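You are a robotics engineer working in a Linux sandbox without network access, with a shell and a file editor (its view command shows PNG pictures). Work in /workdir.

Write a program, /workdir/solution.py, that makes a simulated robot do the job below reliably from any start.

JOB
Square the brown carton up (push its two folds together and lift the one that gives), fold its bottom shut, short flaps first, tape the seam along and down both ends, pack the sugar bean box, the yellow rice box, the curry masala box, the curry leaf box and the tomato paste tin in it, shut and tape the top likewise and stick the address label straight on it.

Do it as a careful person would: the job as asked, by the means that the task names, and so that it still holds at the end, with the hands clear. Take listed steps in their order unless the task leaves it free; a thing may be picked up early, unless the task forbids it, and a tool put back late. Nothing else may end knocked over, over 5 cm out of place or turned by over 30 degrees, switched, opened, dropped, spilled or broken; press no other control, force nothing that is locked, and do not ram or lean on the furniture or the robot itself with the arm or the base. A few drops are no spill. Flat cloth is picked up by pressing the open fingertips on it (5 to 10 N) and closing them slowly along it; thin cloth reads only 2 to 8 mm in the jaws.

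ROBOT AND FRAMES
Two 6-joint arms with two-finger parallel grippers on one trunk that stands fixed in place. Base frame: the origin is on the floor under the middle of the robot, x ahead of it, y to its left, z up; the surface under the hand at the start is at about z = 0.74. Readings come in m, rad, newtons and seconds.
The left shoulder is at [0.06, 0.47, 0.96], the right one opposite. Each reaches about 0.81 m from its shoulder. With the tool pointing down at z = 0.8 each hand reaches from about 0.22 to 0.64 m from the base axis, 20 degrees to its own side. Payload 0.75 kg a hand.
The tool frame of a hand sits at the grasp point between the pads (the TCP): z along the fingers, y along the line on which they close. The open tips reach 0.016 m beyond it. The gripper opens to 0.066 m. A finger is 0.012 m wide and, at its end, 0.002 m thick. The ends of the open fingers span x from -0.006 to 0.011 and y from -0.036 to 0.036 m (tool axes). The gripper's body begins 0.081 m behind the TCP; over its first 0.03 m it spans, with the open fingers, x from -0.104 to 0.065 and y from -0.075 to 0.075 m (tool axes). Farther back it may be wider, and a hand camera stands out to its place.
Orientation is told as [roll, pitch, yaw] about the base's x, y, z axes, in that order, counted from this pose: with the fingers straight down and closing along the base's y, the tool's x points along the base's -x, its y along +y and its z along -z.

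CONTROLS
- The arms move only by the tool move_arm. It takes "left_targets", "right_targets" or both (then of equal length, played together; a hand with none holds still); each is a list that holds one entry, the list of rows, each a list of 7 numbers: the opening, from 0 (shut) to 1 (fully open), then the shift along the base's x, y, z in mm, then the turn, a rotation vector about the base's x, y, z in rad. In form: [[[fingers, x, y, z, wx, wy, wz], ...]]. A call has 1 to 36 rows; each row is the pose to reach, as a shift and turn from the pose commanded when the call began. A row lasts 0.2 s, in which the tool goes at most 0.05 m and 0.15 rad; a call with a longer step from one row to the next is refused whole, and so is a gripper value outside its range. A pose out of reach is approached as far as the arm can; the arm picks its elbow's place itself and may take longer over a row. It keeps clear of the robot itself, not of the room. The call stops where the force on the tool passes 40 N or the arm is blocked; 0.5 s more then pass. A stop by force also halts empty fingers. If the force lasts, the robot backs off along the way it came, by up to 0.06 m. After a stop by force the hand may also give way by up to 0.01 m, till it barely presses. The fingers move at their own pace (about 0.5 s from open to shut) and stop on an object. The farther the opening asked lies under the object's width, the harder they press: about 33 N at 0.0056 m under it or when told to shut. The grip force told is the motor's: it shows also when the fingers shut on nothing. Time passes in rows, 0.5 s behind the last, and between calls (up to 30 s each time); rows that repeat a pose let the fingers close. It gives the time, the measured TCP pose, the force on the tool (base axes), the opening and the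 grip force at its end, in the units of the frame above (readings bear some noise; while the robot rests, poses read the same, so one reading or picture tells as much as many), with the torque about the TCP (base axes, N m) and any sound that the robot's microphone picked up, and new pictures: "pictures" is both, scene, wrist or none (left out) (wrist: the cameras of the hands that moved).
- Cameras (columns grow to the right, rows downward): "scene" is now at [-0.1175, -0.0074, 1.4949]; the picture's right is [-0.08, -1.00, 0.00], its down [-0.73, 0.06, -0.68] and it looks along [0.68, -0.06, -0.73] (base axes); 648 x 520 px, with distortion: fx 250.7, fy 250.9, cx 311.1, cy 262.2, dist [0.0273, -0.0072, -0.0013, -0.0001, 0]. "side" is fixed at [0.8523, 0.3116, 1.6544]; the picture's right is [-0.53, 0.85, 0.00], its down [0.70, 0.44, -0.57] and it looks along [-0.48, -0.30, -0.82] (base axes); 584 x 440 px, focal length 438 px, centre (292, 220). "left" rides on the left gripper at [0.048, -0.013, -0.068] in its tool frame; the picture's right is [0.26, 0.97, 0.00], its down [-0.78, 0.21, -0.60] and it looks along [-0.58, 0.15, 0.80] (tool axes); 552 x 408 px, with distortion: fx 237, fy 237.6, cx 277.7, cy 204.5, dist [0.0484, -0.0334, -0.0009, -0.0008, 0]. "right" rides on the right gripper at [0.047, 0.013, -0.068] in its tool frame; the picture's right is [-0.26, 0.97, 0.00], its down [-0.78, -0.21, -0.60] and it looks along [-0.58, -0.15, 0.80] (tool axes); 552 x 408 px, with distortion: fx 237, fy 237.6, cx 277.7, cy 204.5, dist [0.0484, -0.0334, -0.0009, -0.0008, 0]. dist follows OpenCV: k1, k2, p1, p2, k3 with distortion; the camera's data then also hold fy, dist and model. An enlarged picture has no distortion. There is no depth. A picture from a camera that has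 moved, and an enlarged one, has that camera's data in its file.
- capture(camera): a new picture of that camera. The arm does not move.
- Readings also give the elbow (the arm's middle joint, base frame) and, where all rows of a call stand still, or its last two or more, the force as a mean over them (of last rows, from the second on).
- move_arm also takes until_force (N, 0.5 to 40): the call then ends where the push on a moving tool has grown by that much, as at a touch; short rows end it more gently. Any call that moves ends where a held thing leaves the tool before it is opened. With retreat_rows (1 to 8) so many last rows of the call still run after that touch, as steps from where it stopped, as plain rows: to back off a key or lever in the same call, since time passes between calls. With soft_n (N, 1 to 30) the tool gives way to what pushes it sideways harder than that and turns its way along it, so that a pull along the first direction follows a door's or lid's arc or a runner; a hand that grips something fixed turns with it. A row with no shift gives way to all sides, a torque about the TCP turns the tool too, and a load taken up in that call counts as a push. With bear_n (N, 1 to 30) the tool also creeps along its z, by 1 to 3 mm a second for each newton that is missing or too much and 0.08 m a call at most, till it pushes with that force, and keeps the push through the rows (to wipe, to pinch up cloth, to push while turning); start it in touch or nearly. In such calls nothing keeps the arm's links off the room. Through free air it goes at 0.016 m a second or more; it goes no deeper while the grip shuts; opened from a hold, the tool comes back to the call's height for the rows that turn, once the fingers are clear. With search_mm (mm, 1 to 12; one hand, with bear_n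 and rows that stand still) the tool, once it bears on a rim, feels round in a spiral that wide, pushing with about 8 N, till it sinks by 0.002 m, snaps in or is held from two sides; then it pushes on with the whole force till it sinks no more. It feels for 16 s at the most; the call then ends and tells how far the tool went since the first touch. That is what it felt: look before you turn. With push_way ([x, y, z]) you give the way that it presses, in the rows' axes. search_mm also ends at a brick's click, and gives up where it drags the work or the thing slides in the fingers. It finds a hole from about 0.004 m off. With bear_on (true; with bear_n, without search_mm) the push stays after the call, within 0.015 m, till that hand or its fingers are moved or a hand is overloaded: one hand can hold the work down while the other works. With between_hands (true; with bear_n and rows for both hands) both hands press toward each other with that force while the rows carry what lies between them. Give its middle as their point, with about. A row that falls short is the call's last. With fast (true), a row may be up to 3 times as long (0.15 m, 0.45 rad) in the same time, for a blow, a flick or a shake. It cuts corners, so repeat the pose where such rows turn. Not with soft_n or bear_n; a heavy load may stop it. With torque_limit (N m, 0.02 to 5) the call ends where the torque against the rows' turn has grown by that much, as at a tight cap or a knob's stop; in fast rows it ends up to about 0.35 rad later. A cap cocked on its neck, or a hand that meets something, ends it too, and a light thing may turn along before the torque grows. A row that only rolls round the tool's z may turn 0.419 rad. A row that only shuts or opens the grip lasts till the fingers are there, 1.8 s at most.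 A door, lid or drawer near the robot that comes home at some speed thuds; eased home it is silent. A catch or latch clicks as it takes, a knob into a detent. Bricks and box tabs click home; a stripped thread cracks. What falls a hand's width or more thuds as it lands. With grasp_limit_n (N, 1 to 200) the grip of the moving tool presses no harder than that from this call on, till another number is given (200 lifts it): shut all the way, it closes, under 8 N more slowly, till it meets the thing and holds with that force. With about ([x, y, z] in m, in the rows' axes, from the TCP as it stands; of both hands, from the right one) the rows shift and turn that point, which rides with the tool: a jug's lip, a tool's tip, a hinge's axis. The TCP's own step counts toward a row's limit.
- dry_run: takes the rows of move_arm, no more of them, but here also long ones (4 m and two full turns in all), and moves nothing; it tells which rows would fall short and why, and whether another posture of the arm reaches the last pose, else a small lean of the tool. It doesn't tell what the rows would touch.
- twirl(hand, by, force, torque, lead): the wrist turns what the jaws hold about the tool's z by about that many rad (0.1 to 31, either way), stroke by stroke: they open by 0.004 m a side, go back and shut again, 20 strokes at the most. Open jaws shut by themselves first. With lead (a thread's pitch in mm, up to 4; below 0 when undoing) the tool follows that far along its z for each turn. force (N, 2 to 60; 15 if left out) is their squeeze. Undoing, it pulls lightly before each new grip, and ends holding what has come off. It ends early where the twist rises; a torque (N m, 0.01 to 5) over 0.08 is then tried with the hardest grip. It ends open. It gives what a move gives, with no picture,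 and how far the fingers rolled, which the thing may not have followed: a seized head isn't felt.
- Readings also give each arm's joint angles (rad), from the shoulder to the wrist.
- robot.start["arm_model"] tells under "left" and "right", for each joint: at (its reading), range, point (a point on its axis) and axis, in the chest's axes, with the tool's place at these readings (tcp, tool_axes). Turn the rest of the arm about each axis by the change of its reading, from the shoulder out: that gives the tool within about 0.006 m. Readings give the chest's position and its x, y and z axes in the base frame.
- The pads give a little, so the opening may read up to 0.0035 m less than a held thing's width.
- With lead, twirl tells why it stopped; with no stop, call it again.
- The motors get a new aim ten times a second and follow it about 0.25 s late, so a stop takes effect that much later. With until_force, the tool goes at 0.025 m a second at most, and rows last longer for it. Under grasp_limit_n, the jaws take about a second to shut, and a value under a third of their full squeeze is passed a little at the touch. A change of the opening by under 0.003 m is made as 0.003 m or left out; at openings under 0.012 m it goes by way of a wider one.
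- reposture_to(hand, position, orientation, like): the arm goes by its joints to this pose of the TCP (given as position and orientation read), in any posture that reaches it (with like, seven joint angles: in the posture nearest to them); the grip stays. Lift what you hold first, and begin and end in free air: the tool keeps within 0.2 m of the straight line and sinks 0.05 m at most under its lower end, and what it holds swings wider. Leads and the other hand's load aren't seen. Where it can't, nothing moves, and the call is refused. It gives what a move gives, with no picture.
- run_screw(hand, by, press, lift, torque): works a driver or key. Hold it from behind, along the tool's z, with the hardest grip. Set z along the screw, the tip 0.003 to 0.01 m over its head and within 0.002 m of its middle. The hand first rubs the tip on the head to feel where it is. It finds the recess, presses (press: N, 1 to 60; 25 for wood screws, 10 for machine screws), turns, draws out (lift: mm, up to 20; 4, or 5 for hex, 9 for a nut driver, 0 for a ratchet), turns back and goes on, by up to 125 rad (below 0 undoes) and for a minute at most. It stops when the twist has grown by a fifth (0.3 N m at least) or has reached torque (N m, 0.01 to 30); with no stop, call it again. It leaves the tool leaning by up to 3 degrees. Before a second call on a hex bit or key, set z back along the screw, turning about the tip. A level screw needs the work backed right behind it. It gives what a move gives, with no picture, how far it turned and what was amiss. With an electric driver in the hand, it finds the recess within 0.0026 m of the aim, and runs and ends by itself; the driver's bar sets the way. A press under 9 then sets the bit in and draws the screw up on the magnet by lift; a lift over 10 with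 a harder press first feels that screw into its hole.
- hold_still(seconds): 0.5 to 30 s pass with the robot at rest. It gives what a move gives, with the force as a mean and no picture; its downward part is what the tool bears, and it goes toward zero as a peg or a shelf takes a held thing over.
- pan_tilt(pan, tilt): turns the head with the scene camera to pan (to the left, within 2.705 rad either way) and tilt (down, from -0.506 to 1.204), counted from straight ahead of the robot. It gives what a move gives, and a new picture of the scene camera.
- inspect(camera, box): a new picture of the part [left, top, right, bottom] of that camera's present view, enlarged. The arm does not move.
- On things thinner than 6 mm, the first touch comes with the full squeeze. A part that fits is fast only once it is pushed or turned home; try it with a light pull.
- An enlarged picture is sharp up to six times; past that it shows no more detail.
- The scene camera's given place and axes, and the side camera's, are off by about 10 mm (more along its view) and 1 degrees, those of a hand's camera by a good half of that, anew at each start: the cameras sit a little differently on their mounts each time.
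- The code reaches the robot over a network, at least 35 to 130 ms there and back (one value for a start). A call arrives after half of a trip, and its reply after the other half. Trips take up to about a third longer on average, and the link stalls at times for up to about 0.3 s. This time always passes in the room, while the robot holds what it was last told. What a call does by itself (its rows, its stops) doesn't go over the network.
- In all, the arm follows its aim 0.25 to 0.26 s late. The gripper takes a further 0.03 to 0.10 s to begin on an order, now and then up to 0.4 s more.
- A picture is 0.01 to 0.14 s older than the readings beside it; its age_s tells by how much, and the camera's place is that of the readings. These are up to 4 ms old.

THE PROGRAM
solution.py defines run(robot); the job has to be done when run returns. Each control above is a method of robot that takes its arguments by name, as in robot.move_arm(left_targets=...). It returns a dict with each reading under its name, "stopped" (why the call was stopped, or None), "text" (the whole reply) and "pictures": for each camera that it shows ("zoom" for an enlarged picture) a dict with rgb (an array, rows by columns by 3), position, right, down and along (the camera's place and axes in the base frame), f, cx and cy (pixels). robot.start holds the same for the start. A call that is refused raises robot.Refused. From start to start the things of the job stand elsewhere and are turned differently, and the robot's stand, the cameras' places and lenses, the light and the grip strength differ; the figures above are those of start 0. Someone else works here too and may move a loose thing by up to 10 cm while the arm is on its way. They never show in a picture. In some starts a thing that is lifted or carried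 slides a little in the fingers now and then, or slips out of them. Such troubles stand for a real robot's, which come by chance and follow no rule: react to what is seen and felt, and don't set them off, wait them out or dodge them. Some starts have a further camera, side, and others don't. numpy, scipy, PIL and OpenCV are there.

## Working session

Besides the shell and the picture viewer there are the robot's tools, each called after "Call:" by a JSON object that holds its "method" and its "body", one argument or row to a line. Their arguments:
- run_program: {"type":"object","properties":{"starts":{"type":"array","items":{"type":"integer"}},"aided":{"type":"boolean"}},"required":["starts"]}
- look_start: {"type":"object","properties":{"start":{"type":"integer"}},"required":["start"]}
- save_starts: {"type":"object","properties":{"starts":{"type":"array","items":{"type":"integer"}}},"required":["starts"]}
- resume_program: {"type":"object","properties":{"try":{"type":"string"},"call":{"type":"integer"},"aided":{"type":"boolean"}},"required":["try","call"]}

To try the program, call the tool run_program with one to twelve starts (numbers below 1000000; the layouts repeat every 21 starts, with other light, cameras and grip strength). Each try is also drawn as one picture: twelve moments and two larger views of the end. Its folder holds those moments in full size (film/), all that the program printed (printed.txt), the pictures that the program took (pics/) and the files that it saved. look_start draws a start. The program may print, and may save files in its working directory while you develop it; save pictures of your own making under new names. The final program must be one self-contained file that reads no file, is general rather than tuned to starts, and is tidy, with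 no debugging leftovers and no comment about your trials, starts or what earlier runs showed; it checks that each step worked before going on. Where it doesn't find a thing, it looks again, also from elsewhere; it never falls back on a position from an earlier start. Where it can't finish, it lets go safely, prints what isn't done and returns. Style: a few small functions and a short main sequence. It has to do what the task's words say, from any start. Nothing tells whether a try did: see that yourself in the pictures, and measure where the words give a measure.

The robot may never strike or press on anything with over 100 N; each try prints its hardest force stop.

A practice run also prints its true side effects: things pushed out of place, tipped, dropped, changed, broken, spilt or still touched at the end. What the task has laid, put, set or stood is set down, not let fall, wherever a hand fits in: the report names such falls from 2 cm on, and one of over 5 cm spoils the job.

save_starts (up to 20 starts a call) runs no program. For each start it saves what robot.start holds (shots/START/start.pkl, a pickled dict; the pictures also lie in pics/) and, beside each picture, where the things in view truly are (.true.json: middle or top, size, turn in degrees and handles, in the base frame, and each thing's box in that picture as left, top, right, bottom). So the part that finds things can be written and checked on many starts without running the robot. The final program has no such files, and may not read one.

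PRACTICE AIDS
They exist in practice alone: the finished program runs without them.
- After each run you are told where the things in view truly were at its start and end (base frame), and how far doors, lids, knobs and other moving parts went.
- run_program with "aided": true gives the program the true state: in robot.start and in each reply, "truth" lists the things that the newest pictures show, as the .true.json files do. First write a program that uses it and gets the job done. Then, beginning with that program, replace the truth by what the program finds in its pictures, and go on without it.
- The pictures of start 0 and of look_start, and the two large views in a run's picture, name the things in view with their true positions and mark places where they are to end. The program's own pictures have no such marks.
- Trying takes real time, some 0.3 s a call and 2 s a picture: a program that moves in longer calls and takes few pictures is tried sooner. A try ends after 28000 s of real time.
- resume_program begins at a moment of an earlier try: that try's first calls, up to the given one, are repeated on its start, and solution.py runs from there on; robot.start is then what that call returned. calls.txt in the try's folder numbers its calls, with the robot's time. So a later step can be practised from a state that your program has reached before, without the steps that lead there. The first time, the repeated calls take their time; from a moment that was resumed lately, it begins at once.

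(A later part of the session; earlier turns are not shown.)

```bash
cd /workdir && ls -la . src dev | head -100 && wc -l src/* dev/*.py && cat src/a_core.py
```

```text
.:
total 148
drwxr-xr-x 10 agent agent  4096 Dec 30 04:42 .
drwxr-xr-x 22 root  root   4096 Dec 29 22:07 ..
drwxr-xr-x  2 agent agent  4096 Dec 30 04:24 __pycache__
-rwxr-xr-x  1 agent agent   170 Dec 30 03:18 b.sh
-rw-r--r--  1 agent agent   683 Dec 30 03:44 crop.py
drwxr-xr-x  3 agent agent  4096 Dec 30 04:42 dev
-rwxr-xr-x  1 agent agent   160 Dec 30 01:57 l.sh
-rw-r--r--  1 agent agent  1517 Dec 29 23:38 mont.py
drwxr-xr-x  2 agent agent  4096 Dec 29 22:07 pics
-rwxr-xr-x  1 agent agent   179 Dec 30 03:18 r.sh
drwxr-xr-x 81 agent agent  4096 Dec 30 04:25 runs
drwxr-xr-x 22 agent agent  4096 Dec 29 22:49 shots
-rw-r--r--  1 agent agent 80789 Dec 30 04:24 solution.py
drwxr-xr-x  2 agent agent  4096 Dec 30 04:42 src
drwxr-xr-x  3 agent agent  4096 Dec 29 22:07 start0
drwxr-xr-x  2 agent agent  4096 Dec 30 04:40 tmp

dev:
total 140
drwxr-xr-x  3 agent agent  4096 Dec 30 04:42 .
drwxr-xr-x 10 agent agent  4096 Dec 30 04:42 ..
-rw-r--r--  1 agent agent  2807 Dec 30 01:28 box.py
-rw-r--r--  1 agent agent 15321 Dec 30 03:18 core.py
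-rw-r--r--  1 agent agent  4781 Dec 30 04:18 dbg.py
-rw-r--r--  1 agent agent  5607 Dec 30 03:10 eyes.py
-rw-r--r--  1 agent agent    37 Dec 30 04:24 f0.py
-rw-r--r--  1 agent agent  1205 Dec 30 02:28 fake.py
-rw-r--r--  1 agent agent  3405 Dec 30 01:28 gun.py
-rw-r--r--  1 agent agent 10843 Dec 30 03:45 job.py
-rw-r--r--  1 agent agent  5881 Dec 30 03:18 job2.py
-rw-r--r--  1 agent agent  3705 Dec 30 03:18 job3.py
-rw-r--r--  1 agent agent 12160 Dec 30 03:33 job4.py
-rw-r--r--  1 agent agent  5551 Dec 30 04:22 job5.py
-rw-r--r--  1 agent agent   838 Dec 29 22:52 kin0.py
-rw-r--r--  1 agent agent  2473 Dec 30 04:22 m.py
drwxr-xr-x  2 agent agent  4096 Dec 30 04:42 old
-rw-r--r--  1 agent agent   535 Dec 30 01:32 tt.py
-rw-r--r--  1 agent agent 14430 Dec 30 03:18 vision.py
-rw-r--r--  1 agent agent  7444 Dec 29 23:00 x0.py

src:
total 52
drwxr-xr-x  2 agent agent  4096 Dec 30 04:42 .
drwxr-xr-x 10 agent agent  4096 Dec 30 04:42 ..
-rw-r--r--  1 agent agent 17959 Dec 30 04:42 a_core.py
-rw-r--r--  1 agent agent 15820 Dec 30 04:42 b_vision.py
-rw-r--r--  1 agent agent  8124 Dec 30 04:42 c_eyes.py
   419 src/a_core.py
   344 src/b_vision.py
   174 src/c_eyes.py
    43 dev/box.py
   353 dev/core.py
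    71 dev/dbg.py
   119 dev/eyes.py
     1 dev/f0.py
    23 dev/fake.py
    47 dev/gun.py
   240 dev/job.py
   129 dev/job2.py
    74 dev/job3.py
   249 dev/job4.py
   116 dev/job5.py
    19 dev/kin0.py
    39 dev/m.py
     7 dev/tt.py
   314 dev/vision.py
   134 dev/x0.py
  2915 total
"""Erect a carton, tape its bottom, pack it, tape its top and label it."""
import copy
import itertools
import re

import cv2
import numpy as np
from scipy.spatial.transform import Rotation

X, Y, Z = np.eye(3)
TABLE = 0.74
DOWN = np.diag([-1.0, 1.0, -1.0])
TIP, JAWS = 0.0165, 0.066
ROW_TIME = 0.2
PARKED = np.array([0.33, -0.42, 1.05])
NO_LOAD = (0.0, np.zeros(3))
JOINT_LIMITS = np.array([[-3.05, 3.05], [-1.81, 1.22], [0.04, 3.10], [-3.05, 3.05], [-1.83, 2.19], [-3.05, 3.05]])
JOINT_STIFFNESS = np.array([250.0, 270.0, 250.0, 80.0, 120.0, 60.0])


class Failed(Exception):
    """A step of the job could not be done."""


# ---------------------------------------------------------------- geometry

def vec(*values):
    return np.array(values, float)


def norm(v):
    return float(np.linalg.norm(v))


def unit(v):
    return np.asarray(v, float) / np.linalg.norm(v)


def turn(rotation_vector):
    return Rotation.from_rotvec(rotation_vector).as_matrix()


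def rot(axis, degrees):
    return turn(unit(axis) * np.radians(degrees))


def rotvec(R):
    return Rotation.from_matrix(R).as_rotvec()


def tool(along, closing):
    """Tool axes with the fingers pointing along one direction and closing along another."""
    z = unit(along)
    y = unit(closing - np.dot(closing, z) * z)
    return np.column_stack([np.cross(y, z), y, z])


def facing(along, closing, side=Z):
    """Of the two tool postures for these directions, the one with the hand's wide side (its -x) towards the given side."""
    return min((tool(along, s * closing) for s in (1, -1)), key=lambda R: R[:, 0] @ side)


def by_tip(tip, R, x=0.005):
    """The tool pose that puts the fingertips at a point; x picks a place across their 12 mm."""
    return tip - R @ vec(x, 0, TIP), R


def between(a, b, share):
    return a[0] + share * (b[0] - a[0]), turn(share * rotvec(b[1] @ a[1].T)) @ a[1]


def apart(a, b, metres, radians):
    """The distance of two poses, counted in steps of the given size."""
    return max(norm(b[0] - a[0]) / metres, norm(rotvec(b[1] @ a[1].T)) / radians)


def heading(yaw):
    return vec(np.cos(yaw), np.sin(yaw), 0)


def about_y(a):
    c, s = np.cos(a), np.sin(a)
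    return np.array([[c, 0, s], [0, 1, 0], [-s, 0, c]])


def about_z(a):
    c, s = np.cos(a), np.sin(a)
    return np.array([[c, -s, 0], [s, c, 0], [0, 0, 1]])


def wrap(a, period=2 * np.pi):
    return (a + period / 2) % period - period / 2


# ---------------------------------------------------------------- arms

def chain(side, q):
    """Tool position and axes, and the points and axes of the six joints (side: 1 right, -1 left)."""
    shoulder = vec(0.06, -0.47 * side, 0.96)
    upper = about_z(side * q[0]) @ about_y(q[1])
    elbow = shoulder + upper @ vec(0.0595, 0, 0.3)
    fore = upper @ about_y(q[2])
    wrist = elbow + 0.3 * fore[:, 2]
    hand = fore @ about_z(side * q[3]) @ about_y(q[4])
    points = np.array([shoulder, shoulder, elbow, wrist, wrist, wrist])
    axes = np.array([side * Z, upper[:, 1], upper[:, 1], side * fore[:, 2], hand[:, 1], side * hand[:, 2]])
    return wrist + 0.1998 * hand[:, 2], hand @ about_z(side * q[5]), points, axes


def joints_for(side, p, R, near=None):
    """Joint angles for a tool pose; of the two wrist postures, the one nearer to the given angles."""
    d = p - 0.1998 * R[:, 2] - vec(0.06, -0.47 * side, 0.96)
    upper, offset = np.hypot(0.0595, 0.3), np.arctan2(0.0595, 0.3)
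    waist = np.arctan2(d[1], d[0])
    bend = np.arccos(np.clip((d @ d - upper ** 2 - 0.09) / (0.6 * upper), -1, 1))
    lean = np.arctan2(np.hypot(d[0], d[1]), d[2]) - np.arctan2(0.3 * np.sin(bend), upper + 0.3 * np.cos(bend))
    M = (about_z(waist) @ about_y(lean + bend)).T @ R
    options = [vec(side * waist, lean - offset, bend + offset, side * np.arctan2(f * M[1, 2], f * M[0, 2]),
                   f * np.arccos(np.clip(M[2, 2], -1, 1)), side * np.arctan2(f * M[2, 1], -f * M[2, 0]))
               for f in (1, -1)]
    if near is None:
        return options[0]
    return min((near + wrap(q - near) for q in options), key=lambda q: norm(q - near))


class Arm:
    """One arm, with a model of how far its soft joints trail their command."""

    def __init__(self, name, side):
        self.name, self.side = name, side
        self.grip = 1.0
        self.offset = np.zeros(6)
        self.way = np.zeros(6)
        self.trim = np.zeros(6)
        self.load = NO_LOAD
        self.friction = vec(0.003, 0.018, 0.0075, 0.002, 0.003, 0.003)
        self.sag = vec(0, 0.0031, 0.0012, 0.012, 0.006, 0)
        self.doubt = [np.diag([(0.4 * f) ** 2, (0.3 * s) ** 2]) for f, s in zip(self.friction, self.sag)]

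    def read(self, reply):
        n = self.name
        self.read_p = vec(*reply[n + '_position'])
        self.read_R = Rotation.from_euler('xyz', reply[n + '_orientation']).as_matrix() @ DOWN
        coarse = np.delete(vec(*reply[n + '_joint angles']), 2)
        fine = joints_for(self.side, self.read_p, self.read_R, coarse)
        self.q = (fine if np.abs(fine - coarse).max() < 0.008 else coarse) + self.offset
        self.p, self.R = chain(self.side, self.q)[:2]
        self.force = vec(*reply[n + '_contact_force'])
        self.width = reply[n + '_gripper_width']

    def rezero(self, offset):
        change, self.offset = offset - self.offset, offset
        self.q = self.q + change
        self.p, self.R = chain(self.side, self.q)[:2]
        self.aim_at(self.aim_q + change)

    def margin(self, q):
        """How far (rad) a posture is from joint limits and from a stretched elbow."""
        q = q - self.offset
        return min((q - JOINT_LIMITS[:, 0]).min(), (JOINT_LIMITS[:, 1] - q).min(), q[2] - 0.35)

    def follow(self, poses, q):
        """Joint angles along straight lines through the poses from posture q, and the margin of that way."""
        way, worst = [], self.margin(q)
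        for pose in poses:
            start = chain(self.side, q)[:2]
            count = int(apart(start, pose, 0.03, 0.12)) + 1
            for t in np.arange(1, count + 1) / count:
                last, q = q, joints_for(self.side, *between(start, pose, t), q)
                worst = min(worst, self.margin(q), max(0.6 - np.abs(q - last).max(), 0.03))
            way.append(q)
        return way, worst

    def posture(self, poses, allowed=lambda q: True):
        """The wrist posture at the first pose from which all the poses are best reached, and its margin."""
        q = joints_for(self.side, *poses[0])
        options = [q, wrap(q * [1, 1, 1, 1, -1, 1] + [0, 0, 0, np.pi, 0, np.pi])]
        margins = [self.follow(poses, q)[1] if allowed(q) else -1 for q in options]
        best = int(np.argmax([min(m, 0.3) - 0.01 * np.abs(q[[3, 5]]).sum() for m, q in zip(margins, options)]))
        return options[best], margins[best]

    def terms(self, q, way):
        """Per joint: friction term, own weight's torque, and the give under what the hand carries."""
        p, R, points, axes = chain(self.side, q)

        def torque(weight, at):
            return np.einsum('ij,ij->i', axes, np.cross(at - points, weight * Z))

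        own = (torque(3.9, points[2]) * [1, 1, 0, 0, 0, 0]
               + torque(9.8, (points[2] + points[3]) / 2) * [1, 1, 1, 0, 0, 0] + torque(8.8, p - 0.12 * R[:, 2]))
        carried = torque(self.load[0], p + R @ self.load[1])
        drag = way * vec(1, 0.62 + 0.06 * abs(own[1] + carried[1]), 1, 1, 1, 1)
        return drag, own, carried / JOINT_STIFFNESS

    def lead(self, q, way):
        """How far the command has to lie beyond the joint angles wanted."""
        drag, own, give = self.terms(q, way)
        return self.friction * drag + self.sag * own + give

    def command(self, q, way):
        return chain(self.side, q - self.offset + self.lead(q, way) + self.trim)[:2]

    def observed_lead(self):
        return joints_for(self.side, *self.sent, self.q) + self.offset - self.q

    def learn(self, moved):
        """Refine the joint model after a move through free air."""
        miss = self.observed_lead() - self.lead(self.q, self.way)
        drag, own, _ = self.terms(self.q, self.way)
        for i in np.flatnonzero(moved & (np.abs(miss) < 0.025)):
            h = vec(drag[i], own[i])
            gain = self.doubt[i] @ h / (h @ self.doubt[i] @ h + 0.003 ** 2)
            self.friction[i] += gain[0] * miss[i]
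            self.sag[i] += gain[1] * miss[i]
            self.doubt[i] = self.doubt[i] - np.outer(gain, h @ self.doubt[i])

    def aim_at(self, q):
        self.aim_q = q
        self.aim_p, self.aim_R = chain(self.side, q)[:2]

    def lag(self, way):
        """How far the arm is held back in a direction; it presses with about 1.2 N for each millimetre."""
        return (self.aim_p - self.p) @ way

    def resume_from_reading(self):
        """After a stop the command is not told; take it from where the arm rests."""
        self.way, self.trim = np.zeros(6), np.zeros(6)
        self.aim_at(self.q)
        self.sent = self.command(self.q, self.way)


def lay_rows(paths, speed, spin):
    """Cut each arm's waypoints (position, axes, grip; None keeps a value) into rows of joint angles and grip."""
    now = {a: (a.aim_p, a.aim_R, a.grip, a.aim_q) for a in paths}
    rows = {a: [] for a in paths}
    for k in range(max(map(len, paths.values()))):
        goal, count = {}, 1.0
        for a, path in paths.items():
            given = tuple(path[min(k, len(path) - 1)]) + (None, None)
            goal[a] = tuple(old if new is None else new for new, old in zip(given[:3], now[a]))
            count = max(count, apart(now[a], goal[a], speed * ROW_TIME, spin * ROW_TIME))
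        count = int(np.ceil(count - 1e-6))
        for a in paths:
            q = now[a][3]
            for t in np.arange(1, count + 1) / count:
                q = joints_for(a.side, *between(now[a], goal[a], t), q)
                rows[a].append((q, goal[a][2]))
            now[a] = (*goal[a], q)
    return rows


def next_call(rows):
    """The commands of one call, in steps that the robot accepts: (poses, their row, how many rows are done by then)."""
    now, steps = {a: a.sent for a in rows[0]}, []
    for k, row in enumerate(rows):
        goal = {a: a.command(q, way) for a, (q, _, way) in row.items()}
        count = int(max(apart(now[a], goal[a], 0.049, 0.148) for a in row)) + 1
        steps += [({a: between(now[a], goal[a], n / count) for a in row}, row, k + n // count) for n in range(1, count + 1)]
        now = goal
    return steps[:int(np.ceil(len(steps) / np.ceil(len(steps) / 36)))]


class Rig:
    """The robot: both arms and the cameras."""

    def __init__(self, robot):
        self.robot = robot
        self.left, self.right = Arm('left', -1), Arm('right', 1)
        self.arms = (self.left, self.right)
        self.note(robot.start)
        for arm in self.arms:
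            arm.resume_from_reading()

    def note(self, reply):
        if 'left_position' in reply:
            for arm in self.arms:
                arm.read(reply)
        return reply

    def call(self, name, **arguments):
        return self.note(getattr(self.robot, name)(**arguments))

    def assume(self, arm, q):
        """Go to a posture through free air, by an absolute pose, so that the command is known exactly."""
        try:
            self.reposture(arm, q)
        except self.robot.Refused:
            raised = joints_for(arm.side, PARKED * [1, arm.side, 1], DOWN)[:3]
            for goal in (np.r_[raised, arm.aim_q[3:]], np.r_[raised, q[3:]], q):
                self.sweep(arm, goal)

    def reposture(self, arm, q):
        arm.way, arm.trim = np.zeros(6), np.zeros(6)
        p, R = arm.command(q, arm.way)
        self.call('reposture_to', hand=arm.name, position=p.tolist(), like=np.insert(q, 2, 0).tolist(),
                  orientation=Rotation.from_matrix(R @ DOWN).as_euler('xyz').tolist())
        arm.sent = (p, R)
        arm.aim_at(q)

    def park(self, *arms):
        for arm in arms or self.arms:
            if not self.parked(arm):
                self.assume(arm, joints_for(arm.side, PARKED * [1, arm.side, 1], DOWN))

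    def parked(self, arm):
        return apart((arm.aim_p, arm.aim_R), (PARKED * [1, arm.side, 1], DOWN), 0.001, 0.01) < 1

    def play(self, rows, **options):
        """Send each arm's rows of (joint angles, grip, friction way); go on after a row that falls a little short."""
        rows = [dict(zip(rows, row)) for row in zip(*rows.values())]
        while rows:
            steps = next_call(rows)
            targets = {a.name + '_targets': [[[float(row[a][1]), *(1000 * (poses[a][0] - a.sent[0])).tolist(),
                                               *rotvec(poses[a][1] @ a.sent[1].T).tolist()] for poses, row, _ in steps]]
                       for a in rows[0]}
            reply = self.call('move_arm', **targets, **options)
            short = re.findall(r'(left|right) hand out of reach.*?row (\d+).*?short by ([\d.]+) m', reply['text'])
            poses, row, done = steps[min((int(n) for _, n, _ in short), default=len(steps)) - 1]
            for a, (q, a.grip, a.way) in row.items():
                a.sent = a.command(a.q, a.way) if any(name == a.name for name, _, _ in short) else poses[a]
                a.aim_at(joints_for(a.side, *chain(a.side, q)[:2], a.q))
            if reply['stopped'] or any(float(metres) > 0.035 for _, _, metres in short):
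                for a in row:
                    a.resume_from_reading()
                raise Failed(reply['stopped'] or 'a pose was out of reach')
            rows = rows[max(done, 1) if short else done:]

    def move(self, paths, speed=0.2, spin=0.7, hold=0, free=False, **options):
        """Move the arms through their waypoints together; free says that they touch nothing at the end."""
        rows, travel = {}, {}
        for arm, laid in lay_rows(paths, speed, spin).items():
            q0, way, run = arm.aim_q, arm.way, np.zeros(6)
            rows[arm] = []
            for q, grip in laid + laid[-1:] * hold:
                step = q - q0
                run = np.where(step * run < 0, step, run + step)
                q0, way = q, np.clip(way + step / 0.0015, -1, 1)
                rows[arm].append((q, grip, way))
            travel[arm] = np.abs(run) > 0.03
            if free:
                arm.trim = np.zeros(6)
        self.play(rows, **options)
        if free:
            for arm in paths:
                arm.learn(travel[arm])

    def sweep(self, arm, q):
        """Go straight by the joints, which may take the wrist through its stretched posture."""
        change = q - arm.aim_q
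        count = int(np.abs(change * [2, 2, 2, 1, 1, 1]).max() / 0.1) + 1
        arm.trim = np.zeros(6)
        self.play({arm: [(q - k / count * change, arm.grip, np.sign(change)) for k in reversed(range(count))]})
        if norm(arm.q - q) > 0.3:
            raise Failed(f'the {arm.name} arm did not reach its posture')

    def go(self, arm, p=None, R=None, grip=None, **options):
        self.move({arm: [(p, R, grip)]}, **options)

    def shift(self, arm, d, **options):
        self.go(arm, arm.aim_p + d, **options)

    def glide(self, arm, p, R, like=None):
        """Through free air: straight where the wrist allows it, else by the joints."""
        (q,), margin = arm.follow([(p, R)], arm.aim_q)
        if margin > 0.05 and (like is None or norm(q - like) < 0.1):
            self.go(arm, p, R, speed=0.25, free=True)
        else:
            self.assume(arm, arm.posture([(p, R)])[0] if like is None else like)

    def reach(self, arm, poses, grip=None, height=1.08):
        """Travel above everything to the first of the poses, in a posture that suits them all."""
        p, R = poses[0]
        above = vec(p[0], p[1], max(height, p[2]))
        q, margin = arm.posture(poses)
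        if margin < 0:
            raise Failed(f'the {arm.name} hand cannot reach {np.round(p, 2)}')
        if arm.aim_p[2] < height - 0.01:
            self.glide(arm, vec(arm.aim_p[0], arm.aim_p[1], height), arm.aim_R)
        if grip is not None and grip != arm.grip:
            self.go(arm, grip=grip)
        high = joints_for(arm.side, above, R, q)
        self.glide(arm, above, R, high if arm.margin(high) > 0.05 else None)
        self.glide(arm, p, R, q)

    def settle(self, *arms, within=0.0015, tries=2):
        """In free air, take out what is left of the joints' lag."""
        for _ in range(tries):
            rows = {}
            for a in arms:
                if norm(a.aim_p - a.p) > within or norm(rotvec(a.aim_R @ a.R.T)) > 8 * within:
                    error = a.aim_q - a.q
                    way = np.where(np.abs(error) > 0.0015, np.sign(error), a.way)
                    seen = a.observed_lead() - a.lead(a.q, a.way)
                    a.trim = np.where(way * a.way > 0, seen, 0.3 * seen).clip(-0.03, 0.03)
                    rows[a] = [(a.aim_q, a.grip, way)] * 2
            if rows:
                self.play(rows)

    def withdraw(self, *arms):
        """Let go, draw the hands straight up and park them."""
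        for arm in arms or self.arms:
            self.go(arm, grip=min(arm.width / JAWS + 0.3, 1), hold=2, grasp_limit_n=200)
            arm.load = NO_LOAD
        for arm in arms or self.arms:
            rises = [up for up in (0.2, 0.15, 0.1, 0.05) if arm.aim_p[2] + up < 1.12
                     and arm.follow([(arm.aim_p + up * Z, arm.aim_R)], arm.aim_q)[1] > 0.03]
            self.shift(arm, max(rises, default=0) * Z, speed=0.08)
        self.park(*arms)

    def retry(self, step, *arms, tries=3):
        """Do a step; if it fails, withdraw the arms and begin it anew."""
        for left in reversed(range(tries)):
            try:
                return step()
            except (Failed, self.robot.Refused) as trouble:
                self.trouble(trouble)  #D
                if not left:
                    raise Failed(trouble) from None
                self.withdraw(*arms)
```

```bash
cd /workdir && cat src/b_vision.py
```

```text
# ---------------------------------------------------------------- pictures

class View:
    """An undistorted picture and the pose of its camera."""

    def __init__(self, picture):
        self.f, self.centre = picture['f'], vec(picture['cx'], picture['cy'])
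        self.position = vec(*picture['position'])
        self.axes = np.column_stack([picture['right'], picture['down'], picture['along']])
        self.rgb = np.float32(picture['rgb'])
        self.size = vec(*self.rgb.shape[1::-1])
        if 'dist' in picture:
            cx, cy = self.centre - 0.5
            lens, ideal = (vec([self.f, 0, cx], [0, fy, cy], [0, 0, 1]) for fy in (picture.get('fy', self.f), self.f))
            self.rgb = cv2.undistort(self.rgb, lens, vec(*picture['dist']), None, ideal)

    def balance(self, white):
        """Hue, saturation and brightness, with the given colour as grey of brightness 1."""
        smooth = cv2.GaussianBlur(self.rgb, (0, 0), 0.8) / np.float32(white)
        self.hue, self.saturation, self.value = cv2.split(cv2.cvtColor(smooth, cv2.COLOR_RGB2HSV))
        return self

    def placed(self, position, axes):
        view = copy.copy(self)
        view.position, view.axes = position, axes
        return view

    def project(self, points):
        d = (points - self.position) @ self.axes
        return self.centre + self.f * d[..., :2] / np.maximum(d[..., 2:], 0.01)

    def on_level(self, pixels, z):
        xy = (np.asarray(pixels, float) - self.centre) / self.f
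        ray = xy @ self.axes[:, :2].T + self.axes[:, 2]
        return self.position + ray * (z - self.position[2]) / np.minimum(ray[..., 2:], -0.01)

    def scale(self, point):
        """Pixels to the metre at a point."""
        return self.f / max((point - self.position) @ self.axes[:, 2], 0.03)

    def shows(self, pixels, border=3):
        return ((pixels > border) & (pixels < self.size - border)).all(-1)

    def colour(self, hue, within, saturation, most=1.0, value=0.2):
        return ((np.abs(wrap(self.hue - hue, 360)) < within) & (self.saturation > saturation)
                & (self.saturation <= most) & (self.value > value))

    def robot(self):
        return (self.value < 0.47) & (self.saturation < 0.25)


def sample(image, pixels):
    grid = np.float32(pixels).reshape(-1, pixels.shape[-2], 2) - np.float32(0.5)
    values = cv2.remap(np.float32(image), grid[..., 0], grid[..., 1], cv2.INTER_LINEAR)
    return values.reshape(pixels.shape[:-1] + image.shape[2:])


def table_grid(step):
    x, y = np.meshgrid(np.arange(0.1, 0.76, step), np.arange(-0.7, 0.7, step), indexing='ij')
    return np.stack([x, y, np.full_like(x, TABLE)], -1)


def table_colour(views):
    grid = table_grid(0.01)[20:52, 20:125].reshape(-1, 3)
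    c = np.concatenate([sample(v.rgb, v.project(grid))[v.shows(v.project(grid))] for v in views]) + 1
    grey = c[np.ptp(c, axis=1) < 0.3 * c.max(1)]
    return np.median(grey[grey.max(1) >= np.percentile(grey.max(1), 30)], 0)


def morph(mask, operation, pixels):
    size = 2 * max(int(round(pixels / 2)), 1) + 1
    return cv2.morphologyEx(np.uint8(mask), operation, cv2.getStructuringElement(cv2.MORPH_ELLIPSE, (size, size)))


def blobs(mask):
    """Outlines of the mask's patches, the largest first."""
    found = cv2.findContours(np.uint8(mask), cv2.RETR_EXTERNAL, cv2.CHAIN_APPROX_NONE)[0]
    return sorted(found, key=cv2.contourArea, reverse=True)


def hull(pixels):
    return cv2.convexHull(np.float32(pixels).clip(-9999, 9999))[:, 0]


def painted(view, parts):
    mask = np.zeros(view.rgb.shape[:2], np.uint8)
    for part in parts:
        cv2.fillConvexPoly(mask, np.int32(16 * hull(view.project(part)) - 8), 1, shift=4)
    return mask


def outline(view, parts):
    """Points on the outline of a shape made of convex parts, as weights of its corners, and their outward normals."""
    pixels = view.project(np.concatenate(parts))
    edges, first = [], 0
    for part in parts:
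        ring = first + cv2.convexHull(np.float32(pixels[first:first + len(part)]), returnPoints=False).ravel()
        edges += zip(ring, np.roll(ring, -1))
        first += len(part)
    step = np.clip(np.ptp(pixels, axis=0).max() / 50, 1.5, 7)
    weights, normals = [], []
    for i, j in edges:
        d = pixels[j] - pixels[i]
        count = min(int(round(norm(d) / step)), 200)
        for t in (np.arange(count) + 0.5) / max(count, 1):
            weights.append(np.bincount([i, j], [1 - t, t], len(pixels)))
            normals.append(unit([d[1], -d[0]]))
    weights, normals = np.reshape(weights, (-1, len(pixels))), np.reshape(normals, (-1, 2))
    at = view.project(weights @ np.concatenate(parts))
    free = view.shows(at) & (sample(painted(view, parts), at + 3 * normals) < 0.1)
    return weights[free], normals[free]


def match(view, mask, parts, reach):
    """For points of the shape's outline, the nearest edge of the mask; also how many points are not hidden."""
    weights, normals = outline(view, parts)
    if len(weights) == 0:
        return weights, normals, normals, 0
    corners = np.concatenate(parts)
    at = view.project(weights @ corners)
    span = max(int(reach * view.scale(corners.mean(0))), 3)
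    steps = np.arange(-span, span + 1.0)
    line = at[:, None] + steps[:, None] * normals[:, None]
    inside = sample(mask, line) > 0.5
    hidden = (sample(morph(view.robot(), cv2.MORPH_DILATE, 6), line) > 0) | ~view.shows(line)
    cost = np.where(inside[:, :-1] & ~inside[:, 1:] & ~hidden[:, 1:], np.abs(steps[:-1] + 0.5), np.inf)
    i = np.flatnonzero(np.isfinite(cost.min(1)))
    if len(i) == 0:
        return weights[i], normals[i], normals[i], np.sum(~hidden[:, span])
    edge = line[i, cost.argmin(1)[i]]
    near = np.arange(-2.5, 4)
    change = (np.diff(sample(view.rgb, edge[:, None] + near[:, None] * normals[i, None]), axis=1) ** 2).sum(2) + 1
    edge = edge + normals[i] * (change @ (near[:-1] + 0.5) / change.sum(1))[:, None]
    return weights[i], normals[i], edge, np.sum(~hidden[:, span])


def fit(views, masks, shape, guess, spread, reaches=(0.03, 0.015, 0.008, 0.004), place=None):
    """Numbers for which the shape's outline lies on the edges of the masks, and the share of it that does.

    With place, the numbers also set the cameras' poses."""
    x = guess = vec(*guess)
    seen = place or (lambda _: views)

    def misses(x):
        corners = np.concatenate(shape(x))
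        return np.concatenate([((v.project(weights @ corners) - edge) * normals).sum(1) / s
                               for v, s, (weights, normals, edge, _) in zip(seen(x), scales, matches)])

    for reach in reaches:
        scales = [v.scale(np.concatenate(shape(x)).mean(0)) for v in seen(x)]
        matches = [match(v, mask, shape(x), reach) for v, mask in zip(seen(x), masks)]
        for _ in range(4):
            miss = misses(x)
            slope = np.column_stack([(misses(x + 1e-3 * d) - miss) / 1e-3 for d in np.diag(spread)])
            weight = 1 / (1 + (miss / (reach / 4)) ** 2) / (reach / 2) ** 2
            x = x - spread * np.linalg.solve(slope.T * weight @ slope + np.eye(len(x)),
                                             slope.T * weight @ miss + (x - guess) / spread)
    return x, np.sum(np.abs(misses(x)) < reaches[-1] / 2) / max(sum(m[3] for m in matches), 30)


def agreement(view, mask, parts):
    """How much more of the mask lies just inside the shape's outline than just outside it."""
    model, scale, seen = painted(view, parts), view.scale(np.concatenate(parts).mean(0)), ~view.robot()
    cv2.drawContours(model, blobs(model), -1, 1, cv2.FILLED)
    inside, outside = ((morph(model, way, 0.04 * scale) != morph(model, way, 0.008 * scale)) & seen
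                       for way in (cv2.MORPH_ERODE, cv2.MORPH_DILATE))
    return mask[inside].sum() / (inside.sum() + 1) - mask[outside].sum() / (outside.sum() + 1)


# ---------------------------------------------------------------- shapes

def block(xs, ys, zs):
    return vec(*[(x, y, z) for x in xs for y in ys for z in zs])


def drum(x, y, radius, zs):
    return vec(*[vec(x, y, z) + radius * heading(a) for a in np.arange(24) * np.pi / 12 for z in zs])


def lattice(*spans, step=0.013):
    return block(*[np.linspace(a, b, int((b - a) / step) + 2) for a, b in spans])


def on_table(parts, pose):
    """The parts of a shape at a pose (x, y, yaw) on the table."""
    return [part @ about_z(pose[2]).T + vec(pose[0], pose[1], TABLE) for part in parts]


def solid(size, pose, floor=0.0):
    return on_table([block((-size[0] / 2, size[0] / 2), (-size[1] / 2, size[1] / 2), (floor, floor + size[2]))], pose)[0]


def card_mask(view):
    return morph(view.colour(33, 11, 0.24, 0.58, 0.3), cv2.MORPH_CLOSE, view.f / 45)


LENGTH, WIDTH, WALL, FLAP, CARD = 0.24, 0.17, 0.10, 0.085, 0.0035
LYING, STANDING, ON_END = np.column_stack([X, Z, -Y]), np.eye(3), np.column_stack([Z, Y, -X])
OPEN, SHUT = np.zeros(4), np.full(4, np.pi / 2)


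def carton(pose, stance, walls=np.pi / 2, upper=OPEN, lower=OPEN):
    """The carton's twelve panels; the flaps' angles go round from the end that its yaw points to."""
    a, b = LENGTH / 2 * X, WIDTH / 2 * heading(walls)
    corners = [a - b, a + b, b - a, -a - b, a - b]
    parts = []
    for k, (p, q) in enumerate(zip(corners, corners[1:])):
        along, half = unit(q - p), norm(q - p) / 2
        out = vec(along[1], -along[0], 0)
        parts.append((p + q) / 2 + block((-half, half), (0, CARD), (-WALL / 2, WALL / 2)) @ [along, out, Z])
        for up, angle in ((Z, upper[k]), (-Z, lower[k])):
            c, s = np.cos(angle), np.sin(angle)
            flap = block((0.003 - half, half - 0.003), (0, CARD), (0, FLAP)) @ [along, c * out + s * up, c * up - s * out]
            parts.append((p + q) / 2 + up * (0.0512 if k % 2 else 0.048) + flap)
    parts = np.array(parts) @ stance.T
    return on_table(parts - parts[..., 2].min() * Z, pose)


def flat(x):
    return carton(x, LYING, np.radians(2))


def tube(x):
    return carton(x, LYING, x[3])


def upturned(x):
    """Standing on its top flaps; x[3] is the angle of the short bottom flaps, x[4] that of the long ones."""
    return carton(x, STANDING, upper=x[[3, 4, 3, 4]])


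def on_end(x):
    return carton(x, ON_END, upper=SHUT)


def opened(x):
    """Upright and open; x[3] and x[4] are the angles of the long top flaps."""
    return carton(x, STANDING, upper=vec(0, x[3], 0, x[4]), lower=SHUT)


def closing(x):
    """Upright; x[3] is the angle of the short top flaps, x[4] that of the long ones."""
    return carton(x, STANDING, upper=x[[3, 4, 3, 4]], lower=SHUT)


def find_flat(view):
    """Pose of the flat carton: the best place for its rectangle on a plan of the table."""
    grid = table_grid(0.005)
    plan = sample(card_mask(view), view.project(grid))
    x, y = np.meshgrid(*[np.arange(-52, 53) * 0.005] * 2, indexing='ij')
    best = (0,)
    for yaw in np.radians(np.arange(-180, 0, 3)):
        c, s = heading(yaw)[:2]
        cover = cv2.filter2D(plan, -1, np.float32((np.abs(c * x + s * y) < 0.206) & (np.abs(c * y - s * x) < 0.136)),
                             borderType=cv2.BORDER_CONSTANT)
        best = max(best, (cover.max(), *grid.reshape(-1, 3)[cover.argmax(), :2], yaw))
    return vec(*best[1:])


class Thing:
    """A loose thing, known by its size and main colour."""

    def __init__(self, name, size, colour, bridge=0.026):
        self.name, self.size, self.colour, self.bridge = name, vec(*size), colour, bridge
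        self.round = size[0] == size[1]

    def shape(self, pose, view, floor=0.0):
        """The coloured part: a whole box, or the side of a tin that faces the camera."""
        length, width, height = self.size
        if not self.round:
            return [solid(self.size, pose, floor)]
        to = view.position[:2] - pose[:2]
        angles = np.linspace(-0.95, 0.95, 9) * np.arccos(min(width / 2 / norm(to), 0.9))
        return on_table([vec(*[0.49 * width * heading(a) + (floor + z) * Z for a in pair for z in (0.003, height - 0.003)])
                         for pair in zip(angles, angles[1:])], (*pose[:2], np.arctan2(to[1], to[0])))

    def mask(self, view, at):
        scale = view.scale(at)
        return morph(morph(view.colour(*self.colour), cv2.MORPH_CLOSE, self.bridge * scale), cv2.MORPH_OPEN, 0.002 * scale)

    def track(self, view, pose, floor=0.0):
        """Its pose (x, y, yaw) if it lies about where it is expected, else None."""
        mask, expected = self.mask(view, vec(*pose[:2], TABLE + floor)), painted(view, self.shape(pose, view, floor))
        if not self.round:
            patches = [cv2.fillConvexPoly(np.zeros_like(mask), np.int32(hull(blob)), 1) for blob in blobs(mask)[:12]]
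            mask = max(patches, key=lambda patch: np.sum(patch & expected), default=mask)
        pose, support = fit([view], [mask], lambda x: self.shape(x, view, floor), pose, vec(0.02, 0.02, 0.3), (0.012, 0.008, 0.005))
        self.dbg = support  #D
        return pose if support > 0.45 else None

    def find(self, view, near, within, floor=0.0):
        """Pose of the patch of its colour that is most like it, or None."""
        near = vec(*near[:2], TABLE + floor + self.size[2] / 2)
        best = (0.6, None)
        for blob in blobs(self.mask(view, near))[:12]:
            ring = hull(blob + 0.5)
            middle = view.on_level((ring.min(0) + ring.max(0)) / 2, near[2])
            if not 0.1 < middle[0] < 0.76 or norm(middle - near) > within:
                continue
            for yaw in np.radians(np.arange(0, 10 if self.round else 180, 10)):
                model = hull(view.project(np.concatenate(self.shape(vec(*middle[:2], yaw), view, floor))))
                shift = (ring.min(0) + ring.max(0) - model.min(0) - model.max(0)) / 2
                common = cv2.intersectConvexConvex(ring, model + shift)[0]
                score = common / (cv2.contourArea(ring) + cv2.contourArea(model) - common)
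                if score > best[0]:
                    best = (score, vec(*view.on_level(view.project(middle) + shift, near[2])[:2], yaw))
        return None if best[1] is None else self.track(view, best[1], floor)


RED = (2, 11, 0.4)
SUGAR = Thing('sugar bean box', (0.11, 0.056, 0.042), RED)
RICE = Thing('yellow rice box', (0.11, 0.056, 0.042), (220, 28, 0.2))
MASALA = Thing('curry masala box', (0.085, 0.05, 0.03), (24, 11, 0.62))
LEAF = Thing('curry leaf box', (0.08, 0.046, 0.028), (110, 38, 0.22))
TIN = Thing('tomato paste tin', (0.054, 0.054, 0.038), RED, bridge=0.012)
GOODS = (SUGAR, RICE, MASALA, LEAF, TIN)
HANDLE = Thing('tape gun', (0.128, 0.019, 0.03), RED, bridge=0)
GUN_LEVEL = 0.029
GUN_RED = [block((-0.064, 0.064), (-0.0093, 0.0093), (-0.0147, 0.0147)), drum(0.124, 0.027, 0.0372, (0.024,))]
LABEL = Thing('address label', (0.114, 0.076, 0.001), (0, 181, -1, 0.25, 1.3), bridge=0.012)
FEEDER_TOP = 0.0745


def track_gun(view, pose):
    """Pose of the lying tape gun near a guess, and the share of its red parts' outline that is found."""
    parts = [part + GUN_LEVEL * Z for part in GUN_RED]
    return fit([view], [view.colour(*RED)], lambda x: on_table(parts, x), pose, vec(0.02, 0.02, 0.2), (0.02, 0.01, 0.005, 0.004))


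def find_gun(view, near):
    """Pose of the lying tape gun, from its handle and the hub of its roll, or None."""
    handle = HANDLE.find(view, near, 0.35, GUN_LEVEL - 0.015)
    if handle is None:
        return None
    pose, support = max((track_gun(view, handle + vec(0, 0, about)) for about in (0, np.pi)), key=lambda f: f[1])
    return vec(*pose[:2], wrap(pose[2])) if support > 0.5 else None


def find_label(view, near):
    """Pose of the label on its feeder, heading away from its free end, or None."""
    pose = LABEL.find(view, near, 0.3, FEEDER_TOP)
    return None if pose is None else vec(*pose[:2], wrap(pose[2], np.pi))
```

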